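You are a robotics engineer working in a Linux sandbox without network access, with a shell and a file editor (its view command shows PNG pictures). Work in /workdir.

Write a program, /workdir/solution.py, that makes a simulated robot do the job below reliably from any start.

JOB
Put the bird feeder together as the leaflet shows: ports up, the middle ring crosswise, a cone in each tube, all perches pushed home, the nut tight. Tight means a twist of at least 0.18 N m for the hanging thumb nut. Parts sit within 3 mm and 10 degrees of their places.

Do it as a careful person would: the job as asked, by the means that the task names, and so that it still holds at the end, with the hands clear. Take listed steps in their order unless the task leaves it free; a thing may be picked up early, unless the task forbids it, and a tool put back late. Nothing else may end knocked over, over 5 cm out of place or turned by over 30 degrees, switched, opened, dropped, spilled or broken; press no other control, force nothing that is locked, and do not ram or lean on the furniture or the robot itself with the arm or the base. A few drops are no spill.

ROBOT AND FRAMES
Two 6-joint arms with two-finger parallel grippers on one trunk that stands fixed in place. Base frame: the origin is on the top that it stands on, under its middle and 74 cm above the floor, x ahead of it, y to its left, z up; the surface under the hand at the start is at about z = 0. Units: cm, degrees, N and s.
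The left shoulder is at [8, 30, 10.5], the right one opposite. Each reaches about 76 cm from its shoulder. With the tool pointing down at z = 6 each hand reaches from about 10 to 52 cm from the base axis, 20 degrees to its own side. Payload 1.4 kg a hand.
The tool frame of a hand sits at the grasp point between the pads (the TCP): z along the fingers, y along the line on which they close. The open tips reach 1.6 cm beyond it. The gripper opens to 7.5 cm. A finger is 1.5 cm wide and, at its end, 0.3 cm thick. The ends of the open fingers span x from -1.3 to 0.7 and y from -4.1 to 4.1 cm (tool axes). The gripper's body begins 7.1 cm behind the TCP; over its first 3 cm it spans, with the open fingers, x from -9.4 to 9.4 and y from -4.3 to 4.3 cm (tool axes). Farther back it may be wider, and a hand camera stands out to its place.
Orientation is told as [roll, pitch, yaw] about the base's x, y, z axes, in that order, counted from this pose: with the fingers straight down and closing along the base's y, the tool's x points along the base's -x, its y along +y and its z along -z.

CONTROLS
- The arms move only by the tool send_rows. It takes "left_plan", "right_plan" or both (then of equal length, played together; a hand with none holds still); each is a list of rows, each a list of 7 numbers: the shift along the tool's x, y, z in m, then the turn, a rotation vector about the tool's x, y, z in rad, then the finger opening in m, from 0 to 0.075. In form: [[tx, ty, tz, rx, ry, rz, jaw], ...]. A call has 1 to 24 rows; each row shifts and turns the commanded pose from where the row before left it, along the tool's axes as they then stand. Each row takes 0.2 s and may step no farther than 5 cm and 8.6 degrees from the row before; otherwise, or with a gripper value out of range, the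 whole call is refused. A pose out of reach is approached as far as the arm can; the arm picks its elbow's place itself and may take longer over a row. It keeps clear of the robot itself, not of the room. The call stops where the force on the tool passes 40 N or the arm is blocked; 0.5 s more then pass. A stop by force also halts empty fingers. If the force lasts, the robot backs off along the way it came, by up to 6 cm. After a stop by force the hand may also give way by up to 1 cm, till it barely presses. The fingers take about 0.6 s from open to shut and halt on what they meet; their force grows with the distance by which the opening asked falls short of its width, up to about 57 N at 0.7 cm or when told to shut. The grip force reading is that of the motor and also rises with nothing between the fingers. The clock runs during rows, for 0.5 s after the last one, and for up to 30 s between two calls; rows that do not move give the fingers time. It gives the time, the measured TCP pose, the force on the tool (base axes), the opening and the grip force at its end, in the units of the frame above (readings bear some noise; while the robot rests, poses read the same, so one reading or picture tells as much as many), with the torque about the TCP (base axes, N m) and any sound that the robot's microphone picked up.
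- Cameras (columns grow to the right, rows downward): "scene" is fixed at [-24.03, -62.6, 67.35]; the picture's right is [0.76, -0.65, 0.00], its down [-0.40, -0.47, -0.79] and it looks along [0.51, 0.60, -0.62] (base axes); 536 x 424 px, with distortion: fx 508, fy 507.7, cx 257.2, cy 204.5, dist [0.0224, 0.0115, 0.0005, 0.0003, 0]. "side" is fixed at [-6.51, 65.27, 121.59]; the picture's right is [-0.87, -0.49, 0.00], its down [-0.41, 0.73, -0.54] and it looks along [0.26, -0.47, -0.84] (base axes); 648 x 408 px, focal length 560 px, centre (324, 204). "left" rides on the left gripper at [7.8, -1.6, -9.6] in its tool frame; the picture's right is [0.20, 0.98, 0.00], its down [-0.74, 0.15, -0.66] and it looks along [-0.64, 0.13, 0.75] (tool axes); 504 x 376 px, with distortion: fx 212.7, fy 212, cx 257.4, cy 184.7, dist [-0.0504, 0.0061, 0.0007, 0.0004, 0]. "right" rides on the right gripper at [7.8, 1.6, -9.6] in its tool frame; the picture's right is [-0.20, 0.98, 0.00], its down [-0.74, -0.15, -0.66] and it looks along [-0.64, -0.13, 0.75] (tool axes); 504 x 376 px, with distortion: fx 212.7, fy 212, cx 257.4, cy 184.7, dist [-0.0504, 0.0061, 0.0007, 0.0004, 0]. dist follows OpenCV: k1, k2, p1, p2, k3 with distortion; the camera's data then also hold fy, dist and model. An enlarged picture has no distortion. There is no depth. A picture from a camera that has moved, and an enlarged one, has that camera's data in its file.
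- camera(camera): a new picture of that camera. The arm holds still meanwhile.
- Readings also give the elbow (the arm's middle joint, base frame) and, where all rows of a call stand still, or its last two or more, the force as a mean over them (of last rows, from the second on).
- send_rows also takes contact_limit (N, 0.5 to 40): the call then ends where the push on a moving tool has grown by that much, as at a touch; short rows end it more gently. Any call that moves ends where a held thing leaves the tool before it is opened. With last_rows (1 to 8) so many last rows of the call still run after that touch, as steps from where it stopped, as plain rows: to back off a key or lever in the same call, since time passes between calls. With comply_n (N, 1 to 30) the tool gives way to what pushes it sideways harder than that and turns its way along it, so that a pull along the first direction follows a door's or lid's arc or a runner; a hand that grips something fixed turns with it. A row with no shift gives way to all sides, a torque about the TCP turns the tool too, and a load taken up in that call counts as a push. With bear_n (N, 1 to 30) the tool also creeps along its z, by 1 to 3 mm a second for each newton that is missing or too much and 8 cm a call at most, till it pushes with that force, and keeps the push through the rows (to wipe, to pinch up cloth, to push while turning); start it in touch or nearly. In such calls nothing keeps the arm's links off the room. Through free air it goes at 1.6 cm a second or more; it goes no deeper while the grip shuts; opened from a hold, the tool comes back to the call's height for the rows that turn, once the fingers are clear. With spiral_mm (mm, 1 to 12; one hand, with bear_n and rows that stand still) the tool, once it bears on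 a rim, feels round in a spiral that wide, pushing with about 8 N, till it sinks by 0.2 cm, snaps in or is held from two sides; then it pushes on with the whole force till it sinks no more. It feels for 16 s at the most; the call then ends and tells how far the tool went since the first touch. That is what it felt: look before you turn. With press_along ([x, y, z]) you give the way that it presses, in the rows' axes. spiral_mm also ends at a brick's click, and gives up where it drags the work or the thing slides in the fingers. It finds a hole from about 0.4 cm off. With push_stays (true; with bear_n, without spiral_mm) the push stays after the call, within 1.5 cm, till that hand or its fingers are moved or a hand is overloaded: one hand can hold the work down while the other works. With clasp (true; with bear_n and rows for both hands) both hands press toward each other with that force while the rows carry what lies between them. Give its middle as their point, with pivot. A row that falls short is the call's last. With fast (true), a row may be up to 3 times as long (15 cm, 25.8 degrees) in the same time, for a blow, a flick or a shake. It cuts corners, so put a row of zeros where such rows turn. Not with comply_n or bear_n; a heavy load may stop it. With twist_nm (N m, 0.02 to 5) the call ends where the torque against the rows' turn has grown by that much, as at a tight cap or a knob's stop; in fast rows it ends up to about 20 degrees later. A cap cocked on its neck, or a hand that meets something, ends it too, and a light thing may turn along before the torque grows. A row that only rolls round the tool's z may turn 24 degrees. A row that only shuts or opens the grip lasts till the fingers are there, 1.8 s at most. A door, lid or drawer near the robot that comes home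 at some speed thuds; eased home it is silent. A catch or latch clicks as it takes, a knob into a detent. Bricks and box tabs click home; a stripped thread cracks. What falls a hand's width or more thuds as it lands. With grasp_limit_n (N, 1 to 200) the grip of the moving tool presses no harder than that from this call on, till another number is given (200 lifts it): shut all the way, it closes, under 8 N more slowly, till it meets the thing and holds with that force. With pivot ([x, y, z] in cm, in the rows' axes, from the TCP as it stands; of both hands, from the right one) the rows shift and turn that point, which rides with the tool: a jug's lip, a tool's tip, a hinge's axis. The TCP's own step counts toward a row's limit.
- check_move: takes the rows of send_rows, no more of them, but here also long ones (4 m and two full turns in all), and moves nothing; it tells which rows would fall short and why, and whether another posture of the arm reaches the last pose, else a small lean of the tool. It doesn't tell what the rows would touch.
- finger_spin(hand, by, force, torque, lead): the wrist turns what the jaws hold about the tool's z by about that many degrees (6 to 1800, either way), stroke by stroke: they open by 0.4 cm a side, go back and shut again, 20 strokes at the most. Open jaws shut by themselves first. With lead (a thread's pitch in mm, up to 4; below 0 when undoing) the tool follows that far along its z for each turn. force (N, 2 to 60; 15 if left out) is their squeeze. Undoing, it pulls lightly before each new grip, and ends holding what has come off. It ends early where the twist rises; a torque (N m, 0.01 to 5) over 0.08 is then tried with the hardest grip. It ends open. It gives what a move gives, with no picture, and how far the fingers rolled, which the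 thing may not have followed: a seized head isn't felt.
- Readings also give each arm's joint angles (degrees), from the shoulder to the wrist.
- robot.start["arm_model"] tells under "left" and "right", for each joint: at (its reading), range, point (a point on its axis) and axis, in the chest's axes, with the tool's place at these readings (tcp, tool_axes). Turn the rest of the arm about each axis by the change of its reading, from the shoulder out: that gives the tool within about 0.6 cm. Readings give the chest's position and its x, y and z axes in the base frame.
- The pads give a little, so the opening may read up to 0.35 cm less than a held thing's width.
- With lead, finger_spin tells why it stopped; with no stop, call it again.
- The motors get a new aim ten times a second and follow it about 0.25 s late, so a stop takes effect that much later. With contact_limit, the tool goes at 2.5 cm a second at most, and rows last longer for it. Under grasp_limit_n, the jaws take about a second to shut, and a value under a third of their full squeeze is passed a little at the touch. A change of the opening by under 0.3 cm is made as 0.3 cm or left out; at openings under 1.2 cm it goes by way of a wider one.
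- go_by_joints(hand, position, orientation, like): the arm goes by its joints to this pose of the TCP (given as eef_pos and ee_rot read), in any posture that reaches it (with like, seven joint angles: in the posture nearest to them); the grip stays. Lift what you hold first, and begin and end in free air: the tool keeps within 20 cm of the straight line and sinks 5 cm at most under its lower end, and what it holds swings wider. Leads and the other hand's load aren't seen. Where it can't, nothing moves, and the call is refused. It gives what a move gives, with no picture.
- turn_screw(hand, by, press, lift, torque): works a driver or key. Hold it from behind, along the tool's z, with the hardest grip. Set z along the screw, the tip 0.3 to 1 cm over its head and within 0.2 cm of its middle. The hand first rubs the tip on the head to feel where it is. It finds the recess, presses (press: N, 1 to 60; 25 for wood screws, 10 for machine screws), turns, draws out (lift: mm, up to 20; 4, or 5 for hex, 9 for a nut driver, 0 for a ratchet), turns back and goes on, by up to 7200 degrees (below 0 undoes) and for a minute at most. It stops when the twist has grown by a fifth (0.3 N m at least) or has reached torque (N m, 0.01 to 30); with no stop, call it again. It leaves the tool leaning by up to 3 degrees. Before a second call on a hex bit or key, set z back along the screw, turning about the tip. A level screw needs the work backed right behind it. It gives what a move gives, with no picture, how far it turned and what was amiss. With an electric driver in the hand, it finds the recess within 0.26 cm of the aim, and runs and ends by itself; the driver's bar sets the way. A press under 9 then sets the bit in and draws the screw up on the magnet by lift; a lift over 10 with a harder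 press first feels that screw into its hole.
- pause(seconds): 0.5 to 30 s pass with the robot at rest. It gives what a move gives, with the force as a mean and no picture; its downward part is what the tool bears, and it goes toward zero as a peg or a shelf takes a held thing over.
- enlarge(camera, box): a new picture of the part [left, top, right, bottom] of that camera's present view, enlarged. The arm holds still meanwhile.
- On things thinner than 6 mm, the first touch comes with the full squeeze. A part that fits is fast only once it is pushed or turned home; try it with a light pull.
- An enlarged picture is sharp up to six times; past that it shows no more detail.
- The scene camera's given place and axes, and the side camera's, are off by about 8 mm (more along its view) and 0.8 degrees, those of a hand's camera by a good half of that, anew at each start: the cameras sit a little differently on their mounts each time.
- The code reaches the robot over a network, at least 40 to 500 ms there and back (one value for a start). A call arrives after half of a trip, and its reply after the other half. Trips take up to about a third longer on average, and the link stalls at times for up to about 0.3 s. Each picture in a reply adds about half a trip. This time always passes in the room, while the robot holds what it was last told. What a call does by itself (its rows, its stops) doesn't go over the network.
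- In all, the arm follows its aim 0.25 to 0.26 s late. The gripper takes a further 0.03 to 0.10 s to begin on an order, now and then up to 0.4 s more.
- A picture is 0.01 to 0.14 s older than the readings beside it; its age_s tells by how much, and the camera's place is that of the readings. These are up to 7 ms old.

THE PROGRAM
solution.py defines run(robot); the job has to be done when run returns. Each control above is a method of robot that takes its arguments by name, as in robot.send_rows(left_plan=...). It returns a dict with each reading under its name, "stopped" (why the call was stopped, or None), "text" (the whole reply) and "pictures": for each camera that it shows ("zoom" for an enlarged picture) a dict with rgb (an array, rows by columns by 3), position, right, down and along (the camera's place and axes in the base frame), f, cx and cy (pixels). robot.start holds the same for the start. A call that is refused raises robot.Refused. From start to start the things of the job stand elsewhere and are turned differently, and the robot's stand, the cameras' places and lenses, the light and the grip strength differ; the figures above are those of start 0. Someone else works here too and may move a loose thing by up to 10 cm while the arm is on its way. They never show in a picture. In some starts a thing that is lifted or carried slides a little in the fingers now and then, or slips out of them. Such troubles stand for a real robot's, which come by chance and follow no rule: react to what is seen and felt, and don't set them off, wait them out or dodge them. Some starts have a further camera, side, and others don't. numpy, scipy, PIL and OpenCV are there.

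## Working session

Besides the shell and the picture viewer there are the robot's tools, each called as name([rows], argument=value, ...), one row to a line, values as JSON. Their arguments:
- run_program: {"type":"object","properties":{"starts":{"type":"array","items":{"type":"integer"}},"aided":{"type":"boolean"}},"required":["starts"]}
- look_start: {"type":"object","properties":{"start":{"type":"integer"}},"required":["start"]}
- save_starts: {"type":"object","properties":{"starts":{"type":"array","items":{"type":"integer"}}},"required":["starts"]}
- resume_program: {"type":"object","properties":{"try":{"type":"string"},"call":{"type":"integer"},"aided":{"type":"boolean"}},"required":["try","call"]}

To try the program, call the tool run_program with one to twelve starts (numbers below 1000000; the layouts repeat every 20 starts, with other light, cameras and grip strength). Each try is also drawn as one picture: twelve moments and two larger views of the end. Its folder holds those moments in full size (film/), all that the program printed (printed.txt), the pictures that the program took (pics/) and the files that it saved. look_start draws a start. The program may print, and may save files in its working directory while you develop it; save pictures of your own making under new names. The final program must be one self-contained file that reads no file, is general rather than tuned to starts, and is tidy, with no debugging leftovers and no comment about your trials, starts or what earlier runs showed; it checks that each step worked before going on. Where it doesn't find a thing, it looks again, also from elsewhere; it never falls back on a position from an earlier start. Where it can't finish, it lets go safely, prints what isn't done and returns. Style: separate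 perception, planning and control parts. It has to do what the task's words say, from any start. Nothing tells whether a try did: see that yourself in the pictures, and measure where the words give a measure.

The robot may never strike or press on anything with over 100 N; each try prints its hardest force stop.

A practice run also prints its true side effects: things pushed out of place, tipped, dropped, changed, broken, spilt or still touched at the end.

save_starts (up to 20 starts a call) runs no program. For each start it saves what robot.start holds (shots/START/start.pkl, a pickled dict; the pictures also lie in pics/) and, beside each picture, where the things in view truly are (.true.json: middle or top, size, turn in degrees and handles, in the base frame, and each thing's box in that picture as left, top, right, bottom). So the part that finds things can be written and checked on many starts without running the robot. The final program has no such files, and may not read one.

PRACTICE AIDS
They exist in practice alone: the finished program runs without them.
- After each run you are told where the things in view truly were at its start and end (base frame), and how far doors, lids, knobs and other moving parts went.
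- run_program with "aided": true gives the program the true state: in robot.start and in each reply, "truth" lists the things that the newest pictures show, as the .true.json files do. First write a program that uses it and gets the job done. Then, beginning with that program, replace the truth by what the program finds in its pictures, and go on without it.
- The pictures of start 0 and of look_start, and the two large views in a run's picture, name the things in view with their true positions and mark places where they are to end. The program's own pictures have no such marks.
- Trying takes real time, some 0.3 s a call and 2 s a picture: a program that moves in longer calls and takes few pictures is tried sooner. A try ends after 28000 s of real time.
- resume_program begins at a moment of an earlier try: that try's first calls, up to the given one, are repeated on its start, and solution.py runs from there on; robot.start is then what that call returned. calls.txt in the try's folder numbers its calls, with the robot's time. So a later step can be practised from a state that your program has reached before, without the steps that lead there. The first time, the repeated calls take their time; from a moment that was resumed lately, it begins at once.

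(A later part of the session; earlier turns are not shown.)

```bash
cd /workdir; cat src/40_find.py
```

```text
# ======================================================================================
# Perception: finding the things
# ======================================================================================

CELL = 0.25
TABLE = np.dstack([*np.mgrid[4:62:CELL, -76:76:CELL], np.zeros((232, 608))])
TEAL = (135, 0.07, 0.45), (212, 0.38, 1)
STANDING = doubt([0.5, 0.5, 0.15], [1, 1, 8])
RESTING = doubt([0.5, 0.5, 0.25], [0.3, 0.3, 6])
UPRIGHT = doubt([0.5, 0.5, 0.25], 0.3)
TUMBLED = doubt(0.5, 8)
IN_HAND = doubt([0.3, 0.1, 0.3], [3, 6, 5])
PITCHES = (0, -3, 3, -6, 6, -9, 9, -13, 13)


def coloured(view, colour):
    """1 for each pixel of that colour, else 0."""
    return np.float32(cv2.inRange(view.hsv, *map(np.float32, colour)) > 0)


def striped(view, colour):
    """The same for narrow stripes alone that are paler than their ground, as a perch is on the wooden table."""
    red = cv2.blur(np.log1p(np.float32(view.rgb[..., 0])), (3, 3))
    return coloured(view, colour) * (cv2.morphologyEx(red, cv2.MORPH_TOPHAT, np.ones((11, 11))) > 0.2)


def colour_map(views, colour, height, marked=coloured):
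    """For each cell of the table, the share of the views that show the colour at that height."""
    cells, votes, weights = TABLE + height * Z, 0, 0
    for view in views:
        pixels, rays = view.project(cells), view.eye - cells
        weight = read_pixels(view.free, pixels) * (-rays @ view.pose[:3, 2] > 1)
        weight *= np.maximum(rays[..., 2], 0) / norm(rays, axis=2) ** 3 * view.focal[0] ** 2
        votes, weights = votes + weight * read_pixels(marked(view, colour), pixels), weights + weight
    return np.float32(votes / (weights + 2))


def spot_dish(views):
    """Roughly where the base stands, by its wide green dish; None if no view shows it."""
    window = round(1.4 * DISH_RADIUS / CELL)
    share = cv2.blur(colour_map(views, BASE.colour, 1.2), (window, window))
    share[(TABLE[..., 0] < 12) | (TABLE[..., 0] > 52) | (np.abs(TABLE[..., 1]) > 45)] = 0
    print("dish", share.max())  # DEV
    return TABLE.reshape(-1, 3)[share.argmax()] if share.max() > 0.45 else None


def find_trays(views):
    """The corners of each tray, anticlockwise."""
    teal = np.uint8(colour_map(views, TEAL, TRAY_RIM - 0.2) > 0.5)
    teal = cv2.morphologyEx(teal, cv2.MORPH_CLOSE, np.ones((3, 3)))
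    trays = []
    for outline in cv2.findContours(teal.T.copy(), cv2.RETR_EXTERNAL, cv2.CHAIN_APPROX_SIMPLE)[0]:
        if cv2.contourArea(outline) * CELL ** 2 > 300:
            middle, sides, angle = cv2.minAreaRect(np.float32(TABLE[0, 0, :2] + CELL * outline))
            sides = np.clip(TRAY_SIDES[np.argsort(sides)], np.subtract(sides, 1), sides)
            trays.append(cv2.boxPoints((middle, tuple(sides), angle)).astype(float))
    return trays


def colour_spots(kind, rest, views):
    """Places where something of the kind's colour and size lies in that way, the likeliest first."""
    marked = striped if rest is PERCH.rests[-1] else coloured
    share = colour_map(views, kind.colour, TRAY_FLOOR + transform(rest, kind.middle)[2], marked)
    wider = round((2 * kind.radius + 1.5) / CELL)
    share = cv2.morphologyEx(share, cv2.MORPH_TOPHAT, np.ones((wider, wider)))
    share = cv2.GaussianBlur(share, (0, 0), 0.5 * kind.span / CELL)
    peaks = (share == cv2.dilate(share, np.ones((9, 9)))) & (share > 0.25 * kind.radius / kind.span)
    peaks &= TABLE[..., 0] > 9          # nothing can be grasped nearer to the robot
    return TABLE[peaks][np.argsort(-share[peaks])]


def best_views(views, point, count):
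    """The views that show the point in most detail."""
    showing = [view for view in views if unhidden(point[None], view, view.blinds)[0]]
    return sorted(showing, key=lambda view: norm(point - view.eye) / view.focal[0])[:count]


def ways_to_lie(kind, rests, spot):
    return [shift(spot) @ turn(Z, yaw) @ rest for rest in rests
            for yaw in range(0, kind.period if rest[2, 2] == 1 else 180 if kind in (PERCH, TUBE) else 360, 10)]


def match_near(kind, rests, spot, views, radius):
    """How well the views show such a part lying within radius of the spot, and its pose."""
    step = np.clip(kind.radius / 6, 0.2, 0.3)
    return best_match(kind.shape, ways_to_lie(kind, rests, spot), views, lattice(X, Y, radius, step), 0.6 * step)


def match_tumbled(spot, views, radius):
    """The same for a ring that may be turned any way: first by its round body, then with its sockets."""
    body = RING.shape.only(norm(RING.shape.marks[:, :2], axis=1) < RING.radius + 0.02)
    offsets = np.concatenate([lattice(X, Y, radius, 0.33) + height * Z for height in (0, 0.45)])
    matches = [best_match(body, [shift(spot) @ RING.grounded(turn(Z, yaw) @ turn(X, lean))], views, offsets, 0.2)
               for lean in range(0, 91, 15) for yaw in np.arange(0, 360, 15 / np.sin(np.radians(lean + 1)))]
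    poses = [pose @ over @ turn(Z, spin) for _, pose in sorted(matches, key=lambda match: -match[0])[:3]
             for over in (np.eye(4), RING_FLIP) for spin in range(0, 180, 10)]
    return best_match(RING.shape, poses, views, cube(0.3, 0.15), 0.15)


def find_ring(spot, views):
    """A guess, from close views, at the way in which a ring lies near the spot."""
    _, pose = match_tumbled(spot, views, 3.5)
    guesses = [Guess(RING.shape, pose @ over @ turn(Z, spin), TUMBLED)
               for over in (np.eye(4), RING_FLIP) for spin in (-5, 0, 5)]
    for guess, reach in itertools.product(guesses, (0.2, 0.1)):
        fit([guess], views, reach)
    for g in guesses: print("   ring", transform(g.pose, RING.middle), g.pose[:3, 2], g.pose[:3, 0], "%.2f" % g.support)  # DEV
    return max(guesses, key=lambda guess: guess.support + 0.015 * guess.pose[2, 2])


def loop_score(pose, views):
    """How well the views show the wire loop on a nut in that pose."""
    whole = NUT.shape.joined(LOOP)
    loop = whole.only(whole.marks[:, 2] > NUT.height + 0.5)
    return best_match(loop, [pose @ turn(Z, roll) for roll in range(0, 180, 10)], views, cube(0.1, 0.1), 0.05)[0]


def find_loose_nut(spot, views):
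    """A guess, from close views, at the way in which the nut lies near the spot."""
    matches = [best_match(NUT.shape, [pose], views, slab(1.8, 0.15), 0.1) for pose in ways_to_lie(NUT, NUT.rests, spot)]
    guesses = [Guess(NUT.shape, pose, RESTING) for _, pose in sorted(matches, key=lambda match: -match[0])[:8]]
    for guess in guesses:
        fit([guess], views)
    best = max(guesses, key=lambda guess: guess.support)
    flipped = Guess(NUT.shape, best.pose @ shift(2 * Z) @ turn(X, 180), RESTING)
    fit([flipped], views)
    print("   resting", [(round(heading(g.pose[:3, 2])) if abs(g.pose[2, 2]) < 0.9 else "up", round(float(g.support), 2), round(float(loop_score(g.pose, views)), 2)) for g in (best, flipped)])  # DEV
    return max(best, flipped, key=lambda guess: guess.support + loop_score(guess.pose, views))


def tint(kind, pose, views):
    """The share of such a part's surface that has its colour in the views."""
    points, shares = transform(pose, kind.shape.sample(300)), [np.zeros(1)]
    for view in views:
        pixels = view.project(points[unhidden(points, view, [*view.blinds, (kind.shape, pose)])])
        if len(pixels):
            shares.append(read_pixels(coloured(view, kind.colour), pixels[None])[0])
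    return np.concatenate(shares).mean()


def seek(kind, anyhow, views, scene):
    """Guesses at the lost parts of the kind, the best first: at those that lie as usual, or anyhow."""
    count, tumbled = scene.lost[kind], anyhow and kind is RING
    rests = kind.rests if anyhow or kind is NUT else kind.rests[:1]
    if kind is TUBE:
        spots, radius = TABLE[::24, ::24].reshape(-1, 3), 3.2
    else:
        spots = colour_spots(kind, rests[-1], views)[:count + 12]
        radius = 0.5 if kind is NUT else np.clip(0.85 * kind.radius, 1, 2.4)
    if kind in (TUBE, PERCH):
        spots = spots[scene.inside_trays(spots) > (-20 if anyhow else -1)]
    matcher = match_tumbled if tumbled else partial(match_near, kind, rests)
    matches = [matcher(spot, best_views(views, spot + Z, 4), radius)
               for spot in spots + scene.level(spots)[:, None] * Z if scene.vacant(spot + Z, -radius)]
    found = []
    for _, pose in sorted(matches, key=lambda match: -match[0]):
        middle = transform(pose, kind.middle)
        apart = all(norm(transform(other.pose, kind.middle) - middle) > 1.5 * kind.radius for other in found)
        if len(found) < count + 2 and apart and scene.vacant(middle, 0.25 + 0.35 * kind.radius):
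            found.append(Guess(kind.shape, pose, TUMBLED if tumbled else STANDING))
            fit(found[-1:], best_views(views, middle, 5))
    tints = {guess: tint(kind, guess.pose, best_views(views, guess.pose[:3, 3] + Z, 5)) for guess in found}
    found.sort(key=lambda guess: -guess.support - 0.5 * tints[guess])
    print("  seek", kind.name, " ".join("%.2f/%.2f(%.1f %.1f %.2f)" % (g.support, tints[g], *transform(g.pose, kind.middle)) for g in found))  # DEV
    if kind is NUT:                     # its colour is proof enough, as a close look will follow
        return [guess for guess in found if guess.support > 0.25 and tints[guess] > 0.3][:count]
    unusual = {guess: abs(guess.pose[2, 2] - rests[0][2, 2]) > 0.5 and not tumbled for guess in found}
    return [guess for guess in found if guess.support > kind.proof + 0.1 * unusual[guess] and tints[guess] > 0.2][:count]


def has_perch(pose, side, views):
    """Whether the views show a perch in that socket of a ring in that pose."""
    poses = [pose @ turn(Z, yaw) @ socket_pose(side, SOCKET_DEPTH) for yaw in range(-8, 9, 2)]
    score, place = best_match(PERCH_STUB, poses, views, cube(0.2, 0.1), 0.07)
    print("   perch?", round(score, 2), round(tint(PERCH, place, views), 2))  # DEV
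    return score > 0.3 and score + tint(PERCH, place, views) > 0.5


def identify(kind, pose, views):
    """The part that was found in that pose: for a ring, with the perches that it has."""
    if kind is not RING:
        return Part(kind, pose)
    sides = [side for side in (180, 0) if has_perch(pose, side, best_views(views, pose[:3, 3] + Z, 5))]
    return Part(RINGS[len(sides)], pose @ turn(Z, 180 * (sides == [0])))


def find_leaflet(spots):
    """Points all over the upright board that most of the high spots lie on; None without one."""
    spots = spots[(spots[:, 2] > 3) & (spots[:, 2] < 35) & (spots[:, 0] > 35) & (spots[:, 0] < 75)]
    chance, best = np.random.default_rng(0), spots[:0]
    for _ in range(300 * (len(spots) > 60)):
        a, b, c = chance.choice(spots, 3, replace=False)
        normal = unit(np.cross(b - a, c - a))
        if abs(normal[0]) > 0.6:
            best = max(best, spots[np.abs((spots - a) @ normal) < 0.7], key=len)
    if len(best) < 60:
        return None
    normal = np.linalg.svd(best - best.mean(0), full_matrices=False)[2][2]
    across = unit(np.cross(Z, normal))
    up = np.cross(normal, across)
    foot = best.mean(0) - up * best.mean(0)[2] / up[2]
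    left, right = np.percentile((best - foot) @ across, [2, 98])
    print("leaflet", len(spots), len(best), foot, up, left, right)  # DEV
    return np.array([foot + a * across + b * up
                     for a in np.arange(left - 6, right + 7, 1.5) for b in np.arange(0, 36, 1.5)])


def find_base(views, lean):
    """The pose of the base, free to lean by about so many degrees."""
    spot = spot_dish(views)
    if spot is not None:
        views = list(dict.fromkeys(best_views(views, spot + Z, 5) + best_views(views, spot + 22 * Z, 4)))
        guess = Guess(BASE.shape, match_near(BASE, BASE.rests, spot, views, 2)[1], doubt(1, [lean, lean, 8]))
        fit([guess], views, 0.4)
        print("  base", guess.pose[:3, 3], round(guess.support, 2))  # DEV
        if guess.support > BASE.proof:
            return guess.pose
    raise Trouble("the hands' views don't show the base")


def table_tilt(scene):
    """The change of frame that brings the parts, as they were seen, to lie on the level table."""
    middles = np.array([part.middle for part in scene.parts])
    rise = [part.middle[2] - transform(scene.rested(part.kind, part.pose), part.kind.middle)[2]
            for part in scene.parts]
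    rows = np.c_[middles[:, :2], np.ones(len(rise))]
    slope = np.linalg.solve(rows.T @ rows + np.diag([10, 10, 0]), rows.T @ rise)
    print("level", np.degrees(slope[:2]), slope[2].round(2), rise - rows @ slope)  # DEV
    return nudged(np.eye(4), np.array([0, 0, -slope[2], -slope[1], slope[0], 0]))


def spins(part, angles):
    """The part's pose, and the same turned about the vertical by these angles where that shows."""
    angles = angles if part.kind.period > 1 or abs(part.place[2, 2]) < 0.9 else ()
    return [shift(part.middle) @ turn(Z, angle) @ shift(-part.middle) @ part.place for angle in (0, *angles)]


def find_lying(part, views):
    """A guess at a part that lies about where it was seen before."""
    _, pose = best_match(part.kind.shape, spins(part, (-10, -5, 5, 10)), views, slab(1.5, 0.12), 0.08, 0.1)
    guess = Guess(part.kind.shape, pose, RESTING)
    fit([guess], views, 0.1)
    print("   lying", part.kind.name, difference(guess.pose, part.place) / doubt(1, 1), "%.2f/%.2f" % (guess.support, tint(part.kind, guess.pose, views)))  # DEV
    return guess


def find_stack(base, views, radius=1.5, angle=0):
    """A guess at the base with what is on it, shifted and turned by so much at most."""
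    shape = base.kind.shape
    guess = Guess(shape, best_match(shape, [base.place], views, slab(radius, 0.14), 0.09, 0.1)[1], UPRIGHT)
    fit([guess], views, 0.12)
    if base.kind is not BASE:
        perches = shape.only((norm(shape.marks[:, :2], axis=1) > 3) & (np.abs(shape.marks[:, 2] - 9) < 7))
        poses = [guess.pose @ turn(Z, yaw) for yaw in sorted(range(-angle, angle + 1), key=abs)]
        guess.pose = best_match(perches, poses, views, lattice(X, Y, 0.1, 0.1), 0.08, 0.15)[1]
        fit([guess], views, 0.08)
    print("   stack", difference(guess.pose, base.place) / doubt(1, 1), "%.2f" % guess.support)  # DEV
    return guess


def pitched(part, pitch):
    """The pose of a held part if it has turned by that angle between the fingers."""
    pivot = part.carrier.place @ shift(FINGER_TIPS)
    return pivot @ turn(Y, pitch) @ inverse(pivot) @ part.place


def held_matches(part, view):
    """(score, pose) for each pitch that a part may have taken in the fingers, by its own hand's view."""
    tool, matches = part.carrier.place, []
    offsets = lattice(tool[:3, 0], tool[:3, 2], 1.0, 0.1)
    for pitch in PITCHES:
        poses = [pitched(part, pitch) @ turn(Z, spin) for spin in ((0, -4, 4, -8, 8) if part.kind.period > 1 else (0,))]
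        score, pose = best_match(part.kind.shape, poses, [view], offsets, 0.07, 0.25)
        matches.append((score * (1 - 0.04 * abs(pitch) ** 0.5), pose))
    return sorted(matches, key=lambda match: -match[0])


def find_held(part, view):
    guess = Guess(part.kind.shape, held_matches(part, view)[0][1], IN_HAND, part.carrier.place[:3, :3])
    fit([guess], [view], 0.1)
    print("   held", part.kind.name, difference(inverse(part.carrier.place) @ guess.pose, part.pose) / doubt(1, 1), "%.2f/%.2f" % (guess.support, tint(part.kind, guess.pose, [view])), part.carrier.width)  # DEV
    return guess


def sight_axes(point, view):
    """Three axes, of which the first runs along the line of sight to the point."""
    return np.linalg.svd((point - view.eye)[None])[2].T


def relate(part, target, own_view, other_view, skew=None, loose=True, height=0.0):
    """Sees a held part and its target, near that height on it, in the views of the two hands.

    The two arms' reckonings differ by a small skew, which may be known from the look before; the target
    is told in that of the part's arm. A loose part may have slid in the fingers.
    Returns the guesses at both, and the skew.
    """
    shape, offsets = part.kind.shape, cube(1.2, 0.12)
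    if target.carrier:
        rough = fine = target.kind.shape
        target_pose = held_matches(target, other_view)[0][1]
    else:
        rough, fine = (target.kind.shape.focused(height, spread) for spread in (3, 1))
        across = unit(np.cross(Z, target.middle - other_view.eye))
        _, target_pose = best_match(rough, [target.place], [other_view], lattice(across, Z / 4, 1.2, 0.1), 0.07, 0.4)
    agreement, options = scan(rough, target_pose, [own_view], -offsets, 0.07, [(shape, part.place)]), []
    agreement -= 0.1 * np.sum(offsets ** 2, 1) if skew is None else 0.5 * np.sum((offsets - skew) ** 2, 1)
    for score, pose in held_matches(part, own_view) if loose else [(0, part.place)]:
        scores = score + agreement + scan(shape, pose, [other_view], offsets, 0.07)
        options.append((scores.max(), offsets[scores.argmax()], pose))
    _, offset, pose = max(options, key=lambda option: option[0])
    other_view.move(shift(-offset))
    guesses = [Guess(shape, pose, doubt([0.2, 0.04, 0.04], [0.5, 1.3, 1.3]) * (1 if loose else 0.3),
                     sight_axes(pose[:3, 3], own_view)),
               Guess(fine, shift(-offset) @ target_pose, doubt(0.3, 1 if target.carrier else 0.4))]
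    fit(guesses, [own_view, other_view], 0.08, [SURE, doubt(0.3, 0.4)])
    print("      relate", offset, round(_, 2), np.array([g.support for g in guesses]), difference(guesses[0].pose, part.place) / doubt(1, 1))  # DEV
    return *guesses, offset


def perch_depth(ring, side, view):
    """How deep a perch is in the ring's socket, by a view from its side; 0 if none is to be seen."""
    whole, poses = ring.kind.shape, [pitched(ring, pitch) for pitch in PITCHES]
    guess = Guess(whole, best_match(whole, poses, [view], cube(1, 0.14), 0.08, 0.1)[1], doubt(0.3, 2))
    fit([guess], [view], 0.1)
    mouth = guess.pose @ socket_pose(side, 0)
    sight = unit(transform(inverse(mouth), view.eye) * (1, 1, 0))
    leans = [mouth @ turn(sight, lean) @ shift(-SOCKET_DEPTH * Z) for lean in np.arange(-7, 7.1, 0.5)]
    asides = np.outer(np.arange(-0.15, 0.16, 0.03), mouth[:3, :3] @ np.cross(sight, Z))
    score, home = best_match(PERCH_STUB, leans, [view], asides, 0.05)
    outs = np.arange(-0.3, 1.3, 0.04)
    ends = sum(scan(shape, home, [view], np.outer(outs, home[:3, 2]), 0.045) for shape in (PERCH_END, PERCH_FLANKS))
    print("   depth", round(guess.support, 2), round(score, 2), round(SOCKET_DEPTH - outs[ends.argmax()], 2))  # DEV
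    return SOCKET_DEPTH - outs[ends.argmax()] if score > 0.33 else 0


def find_threaded(part, base, views):
    """A guess at a part that may be anywhere on the rod above its present pose."""
    for view in views:
        view.move(base.place @ inverse(find_stack(base, [view]).pose))
    rise = np.arange(-0.3, ROD_TOP - part.place[2, 3], 0.15)
    offsets = (lattice(X, Y, 0.3, 0.15) + rise[:, None, None] * Z).reshape(-1, 3)
    leans = [shift(part.middle) @ turn(direction(azimuth), lean) @ shift(-part.middle) @ part.place
             for azimuth in range(0, 360, 45) for lean in (7, 15)]
    _, pose = best_match(part.kind.shape, spins(part, (-5, 5)) + leans, views, offsets, 0.08, 0.25)
    guesses = [Guess(part.kind.shape, pose, doubt(0.2, 3)), Guess(base.kind.shape, base.place, SURE)]
    fit(guesses, views, 0.1, [doubt(0.2, 0.3)] * len(views))
    e = inverse(part.place) @ guesses[0].pose; print("   seated", e[:3, 3], np.degrees(e[:2, 2]), round(heading(e[:3, 0])), np.array([g.support for g in guesses]))  # DEV
    return guesses[0]


def is_seated(kind, error):
    """Whether a part that is seen that far off its seat is in its place."""
    return (norm(transform(error, kind.middle)[:2]) < 0.42 and error[2, 3] < kind.rise
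            and angle_between(error[:3, 2], Z) < {TUBE: 3, ROOF: 5}.get(kind, 8)
            and abs(wrapped(heading(error[:3, 0]), kind.period)) < 30)


def find_screwed_nut(spot, base, views):
    """A guess at the nut on the rod's thread near the spot, and how high it stands over its seat."""
    nut = Guess(NUT.shape, best_match(NUT.shape, [shift(spot)], views, cube(1.2, 0.12), 0.07, 0.1)[1], doubt(0.3, 2))
    top = base.kind.shape.only(np.abs(base.kind.shape.marks[:, 2] - NUT_SEAT + 2) < 2.4)
    foot = make_pose(base.place[:3, :3], nut.pose[:3, 3] - (NUT_SEAT + 0.3) * Z)
    stack = Guess(top, best_match(top, [foot], views, cube(0.9, 0.1) * (0.3, 0.3, 1), 0.07)[1], doubt(0.3, 0.5))
    fit([nut, stack], views, 0.1)
    gap = (inverse(stack.pose) @ nut.pose)[2, 3] - NUT_SEAT
    print("   nut", nut.pose[:3, 3], np.degrees(nut.pose[:2, 2]), round(nut.support, 2), round(stack.support, 2), "gap %.2f" % gap)  # DEV
    return nut, gap


def match_base(base, view, radius, step):
    return best_match(base.kind.shape, [base.place], [view], lattice(X, Y, radius, step), 0.15)


def base_shift(base, view):
    """Where the view shows the base, if that is plainly not where it was; else None."""
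    (near, _), (far, pose) = match_base(base, view, 2, 0.25), match_base(base, view, 12, 0.3)
    DEV.notes.append(("shift", DEV.calls, view.hand, near, far, pose[:3, 3] - base.place[:3, 3]))  # DEV
    moved = far > 1.3 * near + 0.05 and tint(BASE, pose, [view]) > max(tint(BASE, base.place, [view]), 0.15)
    return pose if moved else None


def find_strayed_base(base, views):
    """The likeliest pose of a base that may stand well off its place, by edges and by colour."""
    matches = [best_match(base.kind.shape, [shift(offset) @ base.place], views, lattice(X, Y, 3, 0.3), 0.15)
               for offset in lattice(X, Y, 12, 6)]
    return max(matches, key=lambda match: match[0] + tint(BASE, match[1], views))[1]
```

```bash
cd /workdir; cat src/17_parts.py
```

```text
# ======================================================================================
# The parts of the kit and the hand
# ======================================================================================

SOCKET_HEIGHT, SOCKET_MOUTH, SOCKET_DEPTH = 0.93, 4.3, 1.45
PERCH_LENGTH = 6.4
PERCH_HOME = SOCKET_DEPTH - 0.17        # a perch that is seen this deep is home
PERCH_CLEAR = 5                         # one that is this far out is quite free of the fit
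PERCH_PUSH = 25                         # N
ROD_TOP, ROD_SHOULDER, BOSS_TOP, DISH_RADIUS = 24.7, 20.93, 2.0, 7.08
NUT_START, NUT_SEAT = 23.85, 23.2      # where the thread takes the nut, and where it ends up
RECESS = 0.6                            # how deep a tube sits in a ring
TRAY_FLOOR, TRAY_RIM = 0.4, 1.0
TRAY_SIDES = np.array([26.6, 31.6])     # between the middles of its rims
OPEN = 7.5


@dataclass(eq=False)
class Kind:
    """A sort of part. Its frame has z along its axis and the origin in the middle of its foot."""
    name: str
    shape: Shape
    colour: tuple                       # least and most (hue, saturation, value)
    proof: float                        # the share of its edges that has to show for it to be there
    width: float = 0.0                  # where the fingers take it
    grip: float = 0.0                   # height of the finger tips over its foot
    bite: float = 0.0                   # how far they reach past its axis
    squeeze: float = 25                 # N
    tilts: tuple = (57.5,)              # of the hand that brings it down the rod
    bore: float = 0.0                   # height over its foot at which its hole begins
    press: float = 1.5                  # N with which it is set on its seat
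    rise: float = 0.2                   # how high over its seat it may stand when it is let go
    period: int = 1                     # turned by so many degrees about its axis, it looks the same
    rests: tuple = (np.eye(4),)         # the ways in which it may lie on a level, the usual one first

    @property
    def height(self):
        return self.shape.faces[..., 2].max()

    @property
    def radius(self):
        return self.shape.faces[..., 1].max()

    @property
    def middle(self):
        return self.height / 2 * Z

    @property
    def span(self):
        return max(self.radius, self.height / 2)

    @cached_property
    def points(self):
        return np.r_[self.shape.sample(int(2 * self.shape.areas.sum())), self.shape.marks[::12]]

    def grounded(self, turned):
        """Its pose when it is turned so and touches a level, with its middle over the origin."""
        x, y, _ = transform(turned, self.middle)
        return shift((-x, -y, -transform(turned, self.points)[:, 2].min())) @ turned

    def joined(self, other, pose, **changes):
        """What it becomes with another part fitted in that pose."""
        return replace(self, shape=self.shape.joined(other.shape, pose), **changes)


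def ring_shape():
    ring = Shape(lathe([(2.64, 0), (2.85, 0), (2.85, 3), (2.64, 3), (2.64, 2.4), (2.2, 2.4),
                        (2.2, 0.6), (2.64, 0.6), (2.64, 0)]),
                 square_bar([(0.44, 0.6), (0.79, 0.6), (0.79, 2.4), (0.44, 2.4), (0.44, 0.6)]))
    side = Shape(square_bar([(0.67, 2.7), (0.67, 4.27), (0, 4.27)]) - SOCKET_HEIGHT * X, spacing=0.06)
    side = side.joined(Shape(lathe([(0.42, 4.28), (0, 4.28)], 20) - SOCKET_HEIGHT * X,
                             lathe([(1, 2.92), (0, 2.92)], 20) * [0.47, 0.77, 1] - 2.27 * X))
    return ring.joined(side, turn(Y, 90)).joined(side, turn(Z, 180) @ turn(Y, 90))


def socket_pose(side, depth):
    """A perch that is so deep in a ring's socket (side 0 or 180), in the ring's frame."""
    return turn(Z, side) @ shift((SOCKET_MOUTH - depth, 0, SOCKET_HEIGHT)) @ turn(Y, 90)


def on_side(length, height, lean=90):
    """The pose of a part that lies on its side with its middle so high over the origin."""
    return shift(height * Z) @ turn(Y, lean) @ shift(-length / 2 * Z)


GREEN = (115, 0.26, 0.05), (179, 1, 0.62)
BASE = Kind("base", Shape(
    lathe([(0, 0), (6.5, 0), (DISH_RADIUS, 1.6), (6.77, 1.6), (6.27, 0.4), (2.84, 0.4),
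           (2.84, BOSS_TOP), (2.5, BOSS_TOP), (2.5, 2.47), (0, 2.47)], 40),
    square_bar([(0.38, 2.47), (0.38, ROD_SHOULDER), (0.2, 21.72)]), spacing=0.2).joined(Shape(
        lathe([(0.29, 21.3), (0.29, 24.56), (0.18, ROD_TOP), (0, ROD_TOP)], 16), spacing=0.07)),
    GREEN, 0.3, period=90)
PERCH = Kind("perch", Shape(lathe([(0, 0), (0.29, 0), (0.4, 0.11), (0.4, PERCH_LENGTH - 0.11),
                                   (0.29, PERCH_LENGTH), (0, PERCH_LENGTH)], 16)),
             ((20, 0.1, 0.48), (70, 0.6, 1)), 0.45, width=0.8, squeeze=200,
             rests=(on_side(PERCH_LENGTH, 1.6), on_side(PERCH_LENGTH, 0.4)))
PERCH_END = Shape(lathe([(0.4, PERCH_LENGTH - 0.4), (0.4, PERCH_LENGTH - 0.11), (0.29, PERCH_LENGTH),
                         (0, PERCH_LENGTH)], 16), spacing=0.04)
PERCH_FLANKS = PERCH.shape.only(np.abs(PERCH.shape.marks[:, 2] - PERCH_LENGTH + 0.8) < 0.65)
PERCH_STUB = PERCH.shape.only(PERCH.shape.marks[:, 2] > SOCKET_DEPTH + 0.2)
RING = Kind("ring", ring_shape(), ((80, 0.2, 0.05), GREEN[1]), 0.33, width=5.7, grip=1.95,
            bore=RECESS, press=12, period=180)
HALF_RING = RING.joined(PERCH, socket_pose(180, SOCKET_DEPTH), period=360)
FULL_RING = HALF_RING.joined(PERCH, socket_pose(0, SOCKET_DEPTH), period=180)
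RINGS = (RING, HALF_RING, FULL_RING)    # with no perch, with one, with both
RING_FLIP = shift(RING.height * Z) @ turn(X, 180)
CONE = Kind("cone", Shape(lathe([(0.61, 0), (1.5, 0), (1.5, 0.22), (0.94, 1.1), (0.94, 2.6),
                                 (0.61, 2.6), (0.61, 0)])),
            ((42, 0.44, 0.45), (68, 1, 1)), 0.45, width=1.9, grip=1.85, squeeze=20,
            rests=(np.eye(4), on_side(2.6, 1.22, 103)))
TUBE = Kind("tube", Shape(lathe([(2.22, 0), (2.49, 0), (2.49, 3.8), (2.22, 3.8), (2.22, 0)])),
            ((0, 0, 0), (360, 1, 1)), 0.29, width=5.0, grip=2.5, squeeze=15, tilts=(60,), rise=0.47,
            rests=(np.eye(4), on_side(3.8, 2.5)))
ROOF = Kind("roof", Shape(lathe([(0.6, RECESS), (2.64, RECESS), (2.64, 0), (6.26, 0), (6.26, 0.2), (1.2, 2),
                                 (1.2, 3.6), (0.6, 3.6), (0.6, RECESS)], 40), spacing=0.3),
            ((3, 0.38, 0.2), (27, 1, 1)), 0.45, width=2.4, grip=2.3, squeeze=30, tilts=(40, 47, 54),
            bore=RECESS, press=14, rise=0.47)
WASHER = Kind("washer", Shape(lathe([(0.35, 0), (1.08, 0), (1.1, 0.02), (1.1, 0.78), (1.08, 0.8), (0.35, 0.8),
                                     (0.35, 0)], 24), spacing=0.1),
              ((0, 0, 0), (360, 0.4, 0.33)), 0.45, width=2.15, grip=0.15, squeeze=12, tilts=(38, 45), rise=0.6)
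NUT = Kind("nut", Shape(lathe([(0.33, 0), (0.72, 0), (0.72, 0.4), (1.3, 0.4), (1.3, 1.6),
                               (0.33, 1.6), (0.33, 0)]), spacing=0.15),
           ((35, 0.41, 0.15), (85, 1, 1)), 0.35, width=2.7, grip=0.35, bite=0.45, tilts=(45, 60, 70, 80),
           rise=0.4, rests=(np.eye(4), on_side(1.6, 1.31)))
LOOP = Shape(loft([[((0.88 + 0.13 * np.cos(b)) * np.cos(a), 0.13 * np.sin(b), 2.17 + (1.08 + 0.13 * np.cos(b)) * np.sin(a))
                    for b in np.radians(range(0, 360, 36))] for a in np.radians(range(-20, 201, 20))]))

# All loose parts, the plainest to see first.
KIT = [ROOF] + 3 * [RING] + 3 * [CONE] + 6 * [PERCH] + [NUT, WASHER] + 3 * [TUBE]

# The leaflet: what goes on the rod, the height of its foot there, and how it is turned.
LEAFLET = [step for tier in range(3) for step in ((FULL_RING, 2.0 + 5.6 * tier, 90 * tier),
                                                  (CONE, 4.4 + 5.6 * tier, 0),
                                                  (TUBE, 4.4 + 5.6 * tier, 0))]
LEAFLET += [(ROOF, 18.8, 0), (WASHER, 22.4, 0), (NUT, NUT_START, 0)]


def pieces_of(kind):
    """The parts of the kit that such a thing is made of."""
    return [RING] + RINGS.index(kind) * [PERCH] if kind in RINGS else [kind]


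@dataclass(eq=False)
class Part:
    kind: Kind
    pose: np.ndarray                    # in the room, or in the hand that carries it
    carrier: object = None
    origin: np.ndarray = None           # where it was last picked up,
    taken_by: np.ndarray = None         # and where the hand was then

    @property
    def place(self):
        return self.pose if self.carrier is None else self.carrier.place @ self.pose

    @place.setter
    def place(self, place):
        self.pose = place if self.carrier is None else inverse(self.carrier.place) @ place

    @property
    def middle(self):
        return transform(self.place, self.kind.middle)

    @property
    def points(self):
        return transform(self.place, self.kind.points)

    @property
    def tumbled(self):
        """Whether it is a loose ring that doesn't stand on its foot."""
        return self.kind in RINGS and self.carrier is None and self.pose[2, 2] < 0.985

    @property
    def rest(self):
        """The way in which it lay when it was picked up."""
        return min(self.kind.rests, key=lambda rest: abs(rest[2, 2] - self.origin[2, 2]))

    def reset_in_hand(self):
        """Takes it to sit as it was grasped, midway between the fingers."""
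        pose = inverse(self.taken_by) @ self.origin
        self.pose = shift(-transform(pose, self.kind.middle)[1] * Y) @ pose

    def surroundings(self, margin):
        """Points that lie about so far round its body."""
        points = self.kind.points - self.kind.middle
        points = points[norm(points[:, :2], axis=1) < self.kind.radius + 2]
        return transform(self.place, self.kind.middle + points + margin * unit(points))


class Scene:
    """What is known of the room."""

    def __init__(self, arms, base):
        self.arms, self.base = arms, base
        self.parts = [base]
        self.mounted = []               # the parts on the rod, with their seats in the base's frame
        self.unchecked = None           # one more, that has been left there and not been looked at yet
        self.rise = 0.0                 # how high the top tube stands over its seat, with all that is on it
        self.forks = []                 # the poses of the pairs of forks in which perches lie or lay
        self.trays = []                 # the corners of each, anticlockwise
        self.leaflet = None             # points on its board, once that is found
        self.fixtures = None            # points on all that stands about and is no part

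    @property
    def lost(self):
        """How many parts of each kind there are whose places aren't known."""
        return Counter(KIT) - Counter(piece for part in self.mounted + self.parts for piece in pieces_of(part.kind))

    def lose(self, part):
        self.parts = [other for other in self.parts if other is not part]

    def pile(self, kind, seat, rise):
        """Notes a part on the rod, which is seen so high over its seat. The base's shape takes it in."""
        self.mounted, self.unchecked, stack = self.mounted + [Part(kind, seat)], None, BASE
        self.rise = self.rise if kind is NUT else np.clip(rise, 0, 0.33)
        top_ring = max(part.pose[2, 3] for part in self.mounted if part.kind is FULL_RING)
        for part in self.mounted:
            raised = part.kind in (TUBE, ROOF, WASHER) and part.pose[2, 3] > top_ring
            stack = stack.joined(part.kind, shift(raised * self.rise * Z) @ part.pose, period=180)
        self.base.kind = stack

    def held_by(self, arm):
        return next((part for part in self.parts if part.carrier is arm), None)

    def inside_trays(self, points):
        """How far each point is inside a tray's outline."""
        depth = np.full(len(points), -99.0)
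        for corners in self.trays:
            inward = unit(np.roll(corners, -1, 0) - corners)[:, ::-1] * [-1, 1]
            depth = np.maximum(depth, (points[:, :2] @ inward.T - np.sum(corners * inward, 1)).min(1))
        return depth

    def level(self, points):
        """How high the ground is under each point; the base's dish has a floor like a tray's."""
        in_dish = np.abs(norm(points[:, :2] - self.base.pose[:2, 3], axis=1) - 4.7) < 1.8
        return TRAY_FLOOR * (in_dish | (self.inside_trays(points) > 0))

    def under(self, point):
        """The spot of the table or tray under the point."""
        return np.r_[point[:2], self.level(point[None])]

    def rested(self, kind, pose):
        """The nearest pose in which such a part lies still."""
        if Part(kind, pose).tumbled:
            return pose
        middle, nudges = transform(pose, kind.middle), lattice(X, Y, 0.8, 0.1)
        on_rim = np.abs(self.inside_trays(middle + nudges)) < kind.radius + 0.2
        middle += nudges[np.argmin(norm(nudges, axis=1) + on_rim)]
        spot, options = self.under(middle), []
        for rest in kind.rests:
            along = 0 if abs(rest[2, 2]) > 0.99 else 2
            options.append(shift(spot) @ turn(Z, heading(pose[:3, along]) - heading(rest[:3, along])) @ rest)
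        return min(options, key=lambda option: norm(option[:3, 2:] - pose[:3, 2:]))

    def note_fixtures(self):
        """Gathers points on the leaflet, on the trays' rims and on the perches' forks."""
        rims = [np.linspace((*a, TRAY_RIM - 0.1), (*b, TRAY_RIM - 0.1), 130)
                for corners in self.trays for a, b in zip(corners, np.roll(corners, 1, 0))]
        filled = [shift(part.middle) @ turn(Z, heading(part.place[:3, 2]))
                  for part in self.parts if part.kind is PERCH and part.middle[2] > 1.5]
        self.forks = filled + [old for old in self.forks if all(norm((old - new)[:3, 3]) > 2 for new in filled)]
        prongs = list(itertools.product((-2.6, -2.2, 2.2, 2.6), (-0.65, 0.65), (-0.9, -0.1)))
        self.fixtures = np.concatenate([self.leaflet] + rims + [transform(pose, prongs) for pose in self.forks])

    def vacant(self, point, room):
        """Whether the point is that far from all known parts, and neither on a tray's rim nor under the leaflet."""
        for part in self.parts:
            x, y, z = transform(inverse(part.place), point) - part.kind.middle
            outside = max(np.hypot(x, y) - part.kind.radius, abs(z) - part.kind.height / 2)
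            distances = norm(part.points - point, axis=1)[part.points[:, 2] > 0.55]
            if (outside < room and part is not self.base) or np.any(distances < room + 0.5):
                return False
        return (abs(self.inside_trays(point[None])[0]) > 0.4
                and norm((self.leaflet - point)[:, :2], axis=1).min() > room + 1.5)


FINGER = blocks([(-9.5, 0.6, 0.53, 2.39, -6.15), (-9.5, 0.6, 0.45, 2.39, -5.0),
                 (-5.25, 0.6, 0.33, 1.66, -3.15), (-3.15, 0.58, 0.18, 0.8, -1.0),
                 (-0.68, 0.56, 0.0, 0.34, 1.58)])
FINGERS = {1: Shape(FINGER, spacing=0.15), -1: Shape(FINGER[:, ::-1] * [1, -1, 1], spacing=0.15)}
FINGER_TIPS = 1.3 * Z
FINGER_GREY = 64
PALM_EDGE = np.array([-9.4, 0, -6.2])
PALM = Shape(blocks([(-4.4, -4.4, 0, 0, -20), (-7.3, -1.5, -2.9, 2.9, -20), (-9.4, 0.7, -4.3, 4.3, -9),
                     (-9.4, 0.7, -4.3, 4.3, -6.2), (-4.4, -4.4, 0, 0, -6.2)]))


def hand_shapes(tool, opening):
    """The (shape, pose) that make up a hand."""
    return [(finger, tool @ shift(side * opening / 2 * Y)) for side, finger in FINGERS.items()] + [
        (PALM, tool)]
```

```bash
cd /workdir; grep -n "" runs/038_start142/dev.txt | sed -n '/== call 7/,$p' | cut -c1-220 | head -90; cat dev/at.py | head -40; cat dev/t126.py
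```

```text
213:== call 713 step6 t=1003 real 2263
214:   ways 35 0.96 left -48
215:   handiest left 0.83 -48
216:   lying cone [-0.05 -0.05  0.08 -0.07  0.15 -1.53] 0.86/0.68
217:   held cone [-0.06  0.04  0.09 -0.    0.08  0.09] 0.90/0.70 1.8
218:   stack [ 0.06 -0.11 -0.04 -0.18  0.03 -0.01] 0.57
219:   held cone [-0.01 -0.   -0.   -0.3  -0.4  -0.22] 0.86/0.62 1.8
220:   palm 1.21
221:      relate [-0.12 -0.12  0.  ] 1.9 [0.76 0.66] [ 0.03 -0.02 -0.01 -0.12  0.22 -0.11]
222:   rel [-0.08 -0.2  25.83] [0.16 0.36]
223:      relate [-0.24 -0.12  0.  ] 1.88 [0.78 0.67] [-0.01  0.01 -0.    0.12  0.06  0.03]
224:   rel [-0.01 -0.06 25.23] [-0.03  0.02]
225:      relate [ 0.   -0.12  0.  ] 1.96 [0.78 0.64] [ 0.01 -0.02  0.01 -0.07 -0.32  0.14]
226:   rel [ 0.01  0.05 23.86] [-0.4   0.03]
227:   stack [ 0.    0.02  0.   -0.1  -0.01 -0.02] 0.57
228:   stack [-0.04  0.12  0.   -0.06  0.1   0.38] 0.65
229:   stack [ 0.05 -0.15  0.05 -0.26 -0.11  0.  ] 0.66
230:   seated [0.02 0.07 0.01] [ 0.52 -0.17] 0 [0.72 0.71]
231:   TRUE [(' base', [26.2, -8.0, 12.4], -90.0, 0), (' cone', [26.2, -8.0, 11.3], -163.0, 0), (' ring', [26.2, -8.1, 9.1], 90.0, 0)]
232:== call 768 step7 t=1058 real 2387
233:   ways 35 0.99 left -60
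234:   handiest left 0.76 -60
235:   lying tube [ 0.07 -0.1   0.06  0.13  0.05 -1.17] 0.73/0.99
236:   held tube [-0.08  0.01 -0.   -0.22 -0.62 -0.23] 0.73/0.99 4.82
237:   stack [ 0.01 -0.05  0.03 -0.17  0.09 -0.02] 0.59
238:   held tube [0.   0.01 0.02 1.46 0.43 0.49] 0.73/0.99 4.82
239:   palm 1.82
240:      relate [-0.12 -0.12  0.  ] 1.8 [0.63 0.68] [ 0.01  0.05 -0.01  0.51 -0.07 -0.15]
241:   rel [ 0.02 -0.05 25.93] [-0.06 -0.64]
242:      relate [-0.24 -0.12  0.  ] 1.78 [0.59 0.65] [ 0.01 -0.04  0.01 -0.23 -0.25 -0.04]
243:   rel [-0.23  0.06 25.24] [-0.2   0.34]
244:      relate [ 0.   -0.12  0.  ] 1.83 [0.63 0.67] [-0.01  0.05 -0.01  0.23  0.14 -0.38]
245:   rel [ 0.15  0.06 23.81] [ 0.15 -0.57]
246:      relate [ 0.   -0.12  0.12] 1.67 [0.65 0.63] [-0.03  0.04 -0.01 -0.57  0.09 -0.48]
247:   rel [ 0.19 -0.08 11.11] [0.09 0.6 ]
248:   stack [ 0.03 -0.01  0.02 -0.23  0.04 -0.1 ] 0.58
249:   stack [ 0.04  0.17 -0.01 -0.13  0.01  0.3 ] 0.64
250:   stack [-0.04  0.05  0.05 -0.3  -0.2   0.21] 0.64
251:   seated [ 0.02 -0.06  0.34] [ 0.5  -0.88] -1 [0.63 0.69]
252:   TRUE [(' base', [26.2, -8.0, 12.4], -90.0, 0), (' tube', [26.2, -8.2, 12.3], -70.0, 1), (' cone', [26.2, -8.0, 11.3], -163.0, 0)]
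253:== call 826 step8 t=1118 real 2503
254:   fetch left 0.34
255:   lying ring [-0.03 -0.11  0.19 -0.06 -0.04  0.97] 0.68/0.95
256:   held ring [-0.07  0.03 -0.02 -0.34  0.19  1.76] 0.69/0.95 5.53
257:   fetch right 0.27
258:   lying perch [-0.2  -0.01  0.02  0.01  0.01 -0.19] 0.94/0.92
259:   held perch [ 0.1   0.01 -0.05 -0.12  0.85 -0.18] 0.81/0.53 0.68
260:   climb meeting [ 0.68 -0.   -0.   -0.01] [  47.   11.   32.  -38.   71. -120.  180.]
261:   held ring [-0.08 -0.01  0.33  0.65  3.24 -1.67] 0.68/0.55 5.45
262:      relate [0.12 0.24 0.24] 1.83 [0.75 0.67] [ 0.07  0.03  0.05 -0.12 -1.27  0.17]
263:   rel [0.26 0.28 1.45] [-1.1  1. ]
264:      relate [0.   0.36 0.12] 1.87 [0.74 0.69] [ 0.01  0.   -0.   -0.06 -0.03  0.05]
265:   rel [0.05 0.14 0.8 ] [-0.29 -0.09]
266:      relate [ 0.   -0.12  0.48] 0.86 [0.67 0.64] [-0.01 -0.01  0.01  0.05 -0.04 -0.04]
267:   rel [-0.32 -0.31  0.07] [-0.67 -0.45]
268:      relate [-0.12  0.36  0.12] 1.87 [0.7  0.69] [-0.03 -0.01 -0.01 -0.05  0.08  0.4 ]
269:   rel [-0.56 -0.3   0.76] [-0.24  0.3 ]
270:      relate [-0.12  0.36  0.24] 1.9 [0.72 0.69] [ 0.    0.01 -0.    0.13 -0.3  -0.11]
271:   rel [-0.02  0.    0.99] [-0.47 -0.01]
272:      relate [-0.12 -0.12  0.48] 0.85 [0.71 0.7 ] [-0.   -0.   -0.01  0.05 -0.12 -0.05]
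273:   rel [-0.   -0.02 -0.37] [ 0.2  -0.69]
274:   most 25
275:   climb lookout [0.7 0.7 0.7 0.7] [  1.  -3.  -3. -12.  78. -21. -10.  26.]
276:   depth 0.55 0.63 1.47
277:   fetch right 0.19
278:   lying perch [-0.26 -0.    0.06 -0.01  0.   -0.45] 0.90/0.86
279:   held perch [ 0.01 -0.07 -0.01  0.12  1.05  0.7 ] 0.75/0.60 0.68
280:   climb meeting [0.62 0.58 0.58 0.41] [ 36.   6.  11. -46.  34. -15.  -6.]
281:   held ring [-0.03  0.01  0.01 -0.22 -0.28 -0.31] 0.66/0.53 5.45
282:      relate [0.12 0.   0.12] 1.33 [0.84 0.64] [ 0.04  0.03 -0.05  0.38 -0.83  0.56]
283:   rel [ 0.32 -0.11  1.46] [0.23 0.8 ]
284:      relate [0.12 0.   0.  ] 1.47 [0.84 0.65] [-0.05 -0.03  0.04  0.23 -0.05  0.37]
285:   rel [-0.04 -0.03  0.73] [0.41 0.37]
286:      relate [0.36 0.   0.24] 0.69 [0.79 0.65] [-0.01 -0.01  0.01  0.01 -0.07 -0.06]
287:   rel [-0.02  0.03 -0.35] [-0.26  0.22]
288:   most 25
289:   climb lookout [0.7 0.7 0.7 0.7] [  2.  -6.  -7.  35.  49.   8. -35.  20.]
290:   depth 0.6 0.63 1.43
291:   ways 18 0.87 right 0
292:   climb staging_place [2.03 1.81 1.33 1.35] [ 40.  -0.  51. 316.]
293:   climb sidestep [1.63 1.68 1.56 1.67] [-0. -0. -0. -0.  0. -0.]
294:   held ring [-0.01 -0.    0.01  0.2   0.07  0.54] 0.62/0.50 5.45
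295:   down 0.5 0.2 [ 0.03 -0.07  0.17]
296:   down 0.25 -0.2 [-0.01 -0.03 -0.05]
297:   down 0.05 -1.1 [ 0.03 -0.03  0.01]
298:   down -0.1 2.8 [0.09 0.04 0.17]
299:   climb lookout [ 0.36 -0.05 -0.02  0.28] [-1. -2. 10. 57. 37. 15. 38. 30.]
300:   climb lookout [-0.   -0.06 -0.08 -0.07] [  7.  -3.   7.  29.  51. -22.  -7.  28.]
301:   climb lookout [0.13 0.01 0.22 0.01] [ -8.  -6.   8. -38.  41.  -4.   7.  27.]
302:   ring [40.5  -0.11  1.34] [-0. -0.  1.] [0.39 0.92 0.  ] 0.37
"at.py cols size RUN:call[-call] ...: the last fit made at each of these calls"
from offline import *
size=int(sys.argv[2]); ims=[];lab=[]; C={}
for spec in sys.argv[3:]:
    run,calls=spec.split(':'); run=run.replace('_','_start')
    if run not in C: C={run:load_run(run)}
    L=C[run]
    for c in calls.split(','):
        a,b=map(int,(c+'-'+c).split('-')[:2])
        for r in {r['call']:r for r in L['fits'] if a<=r['call']<=b}.values():
            for i,_,px,su in r['views']:
                if i is not None: v=L['views'][i]; ims.append(overlay(v,px,su,scale=size/v.rgb.shape[1])); lab.append(f"{run[9:]} c{v.call} {v.h[0]} "+' '.join('%.2f'%x for x in r['support']))
print(len(ims)); sheet(ims[:24],int(sys.argv[1]),labels=lab)
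from offline import *
run=sys.argv[1]; L=load_run(run); calls=[int(c) for c in sys.argv[3:]]
V=[v for v in L['views'] if v.call in calls]
sheet([v.rgb for v in V],int(sys.argv[2]),labels=['%d %s'%(v.call,v.h) for v in V])
```

```bash
cd /workdir; sed -n 296,340p runs/038_start142/dev.txt | cut -c1-220; cd dev; python3 t126.py 038_start142 2 $(seq 975 989); ls -la m.png
```

```text
   down 0.25 -0.2 [-0.01 -0.03 -0.05]
   down 0.05 -1.1 [ 0.03 -0.03  0.01]
   down -0.1 2.8 [0.09 0.04 0.17]
   climb lookout [ 0.36 -0.05 -0.02  0.28] [-1. -2. 10. 57. 37. 15. 38. 30.]
   climb lookout [-0.   -0.06 -0.08 -0.07] [  7.  -3.   7.  29.  51. -22.  -7.  28.]
   climb lookout [0.13 0.01 0.22 0.01] [ -8.  -6.   8. -38.  41.  -4.   7.  27.]
   ring [40.5  -0.11  1.34] [-0. -0.  1.] [0.39 0.92 0.  ] 0.37
   ring [40.22 -0.15  1.46] [ 0. -0.  1.] [0.28 0.96 0.  ] 0.48
   ring [40.23 -0.15  1.46] [ 0. -0.  1.] [0.28 0.96 0.  ] 0.48
   ring [40.16 -0.17  1.54] [-0.  0. -1.] [0.33 0.94 0.  ] 0.39
   ring [40.19 -0.16  1.5 ] [-0.    0.01 -1.  ] [0.32 0.95 0.01] 0.41
   ring [40.2  -0.14  1.47] [-0.01  0.01 -1.  ] [0.38 0.93 0.  ] 0.40
   perch? 0.18 0.03
   perch? 0.42 0.53
!! 989 a ring doesn't stand there with both its perches
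== call 989 trouble t=1346 real 3104
   climb lookout [0.7 0.7 0.7 0.7] [ 5.  7.  1. -6. 48.  7. 31. 30.]
   climb lookout [0.7 0.7 0.6 0.7] [ -1.   1.  -2.  -6.  51.  -8. -16.  31.]
   climb lookout [0.7  0.69 0.7  0.69] [ -2.  -4.   9. -21.  48. -16.  30.  25.]
   climb lookout [0.7  0.7  0.63 0.7 ] [ -4.   0.   2.   5.  40. -14. -14.  25.]
   stack [-0.04  0.11 -0.02 -0.    0.1   0.39] 0.57
   yaw [25.55 -7.93 -0.02] 0.57 []
   lying roof [-0.27 -0.07 -0.18 -0.18 -0.04  0.41] 0.84/0.81
   lying ring [-0.08  0.1   0.09 -0.05 -0.07  0.51] 0.61/0.58
   lying cone [ 0.02  0.05 -0.05  0.04  0.05  0.06] 0.79/0.65
   lying nut [-0.2   0.04  0.33 -0.08  0.13  0.09] 0.47/0.89
   lying washer [-0.3  -0.14  0.09  0.01  0.02  1.  ] 0.71/0.84
   lying tube [-0.02  0.02 -0.01 -0.06 -0.15  0.27] 0.59/1.00
  seek perch 0.39/0.56(11.5 32.7 1.44)
  seek perch 0.57/0.65(38.6 -5.6 1.44) 0.38/0.67(43.2 -24.4 0.20) 0.43/0.52(37.8 -68.2 0.31)
   lost []
   fetch right 0.7
   lying ring [ 0.02 -0.17 -0.01 -0.    0.06 -0.04] 0.62/0.64
   held ring [-0.05 -0.   -0.05 -0.11 -0.13 -0.12] 0.58/0.75 5.65
   fetch left 0.17
   climb sidestep [1.54 1.55 1.52 1.48] [-0. -0. -0. -1.  0.  0.]
   lying perch [-1.61 -1.11  0.23 -0.    0.   -9.59] 0.06/0.92
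!! 1170 the perch isn't where it was
== call 1170 trouble t=1576 real 3568
   climb spare_place [2.68 2.59 2.79 2.93] [ 37. -17. 217.   0.]
   climb sidestep [1.61 1.46 1.44 1.54] [-0. -0.  0. -0.  0. -0.]
   held ring [ 0.06 -0.02 -0.08 -0.78 -0.19 -2.61] 0.55/0.74 5.65
   down 0.5 -1.3 [-0.04  0.05  0.09]
   down 0.25 -0.7 [0.02 0.01 0.1 ]
   down 0.05 -1.2 [0.07 0.01 0.04]
-rw-r--r-- 1 agent agent 2800514 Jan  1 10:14 m.png
```

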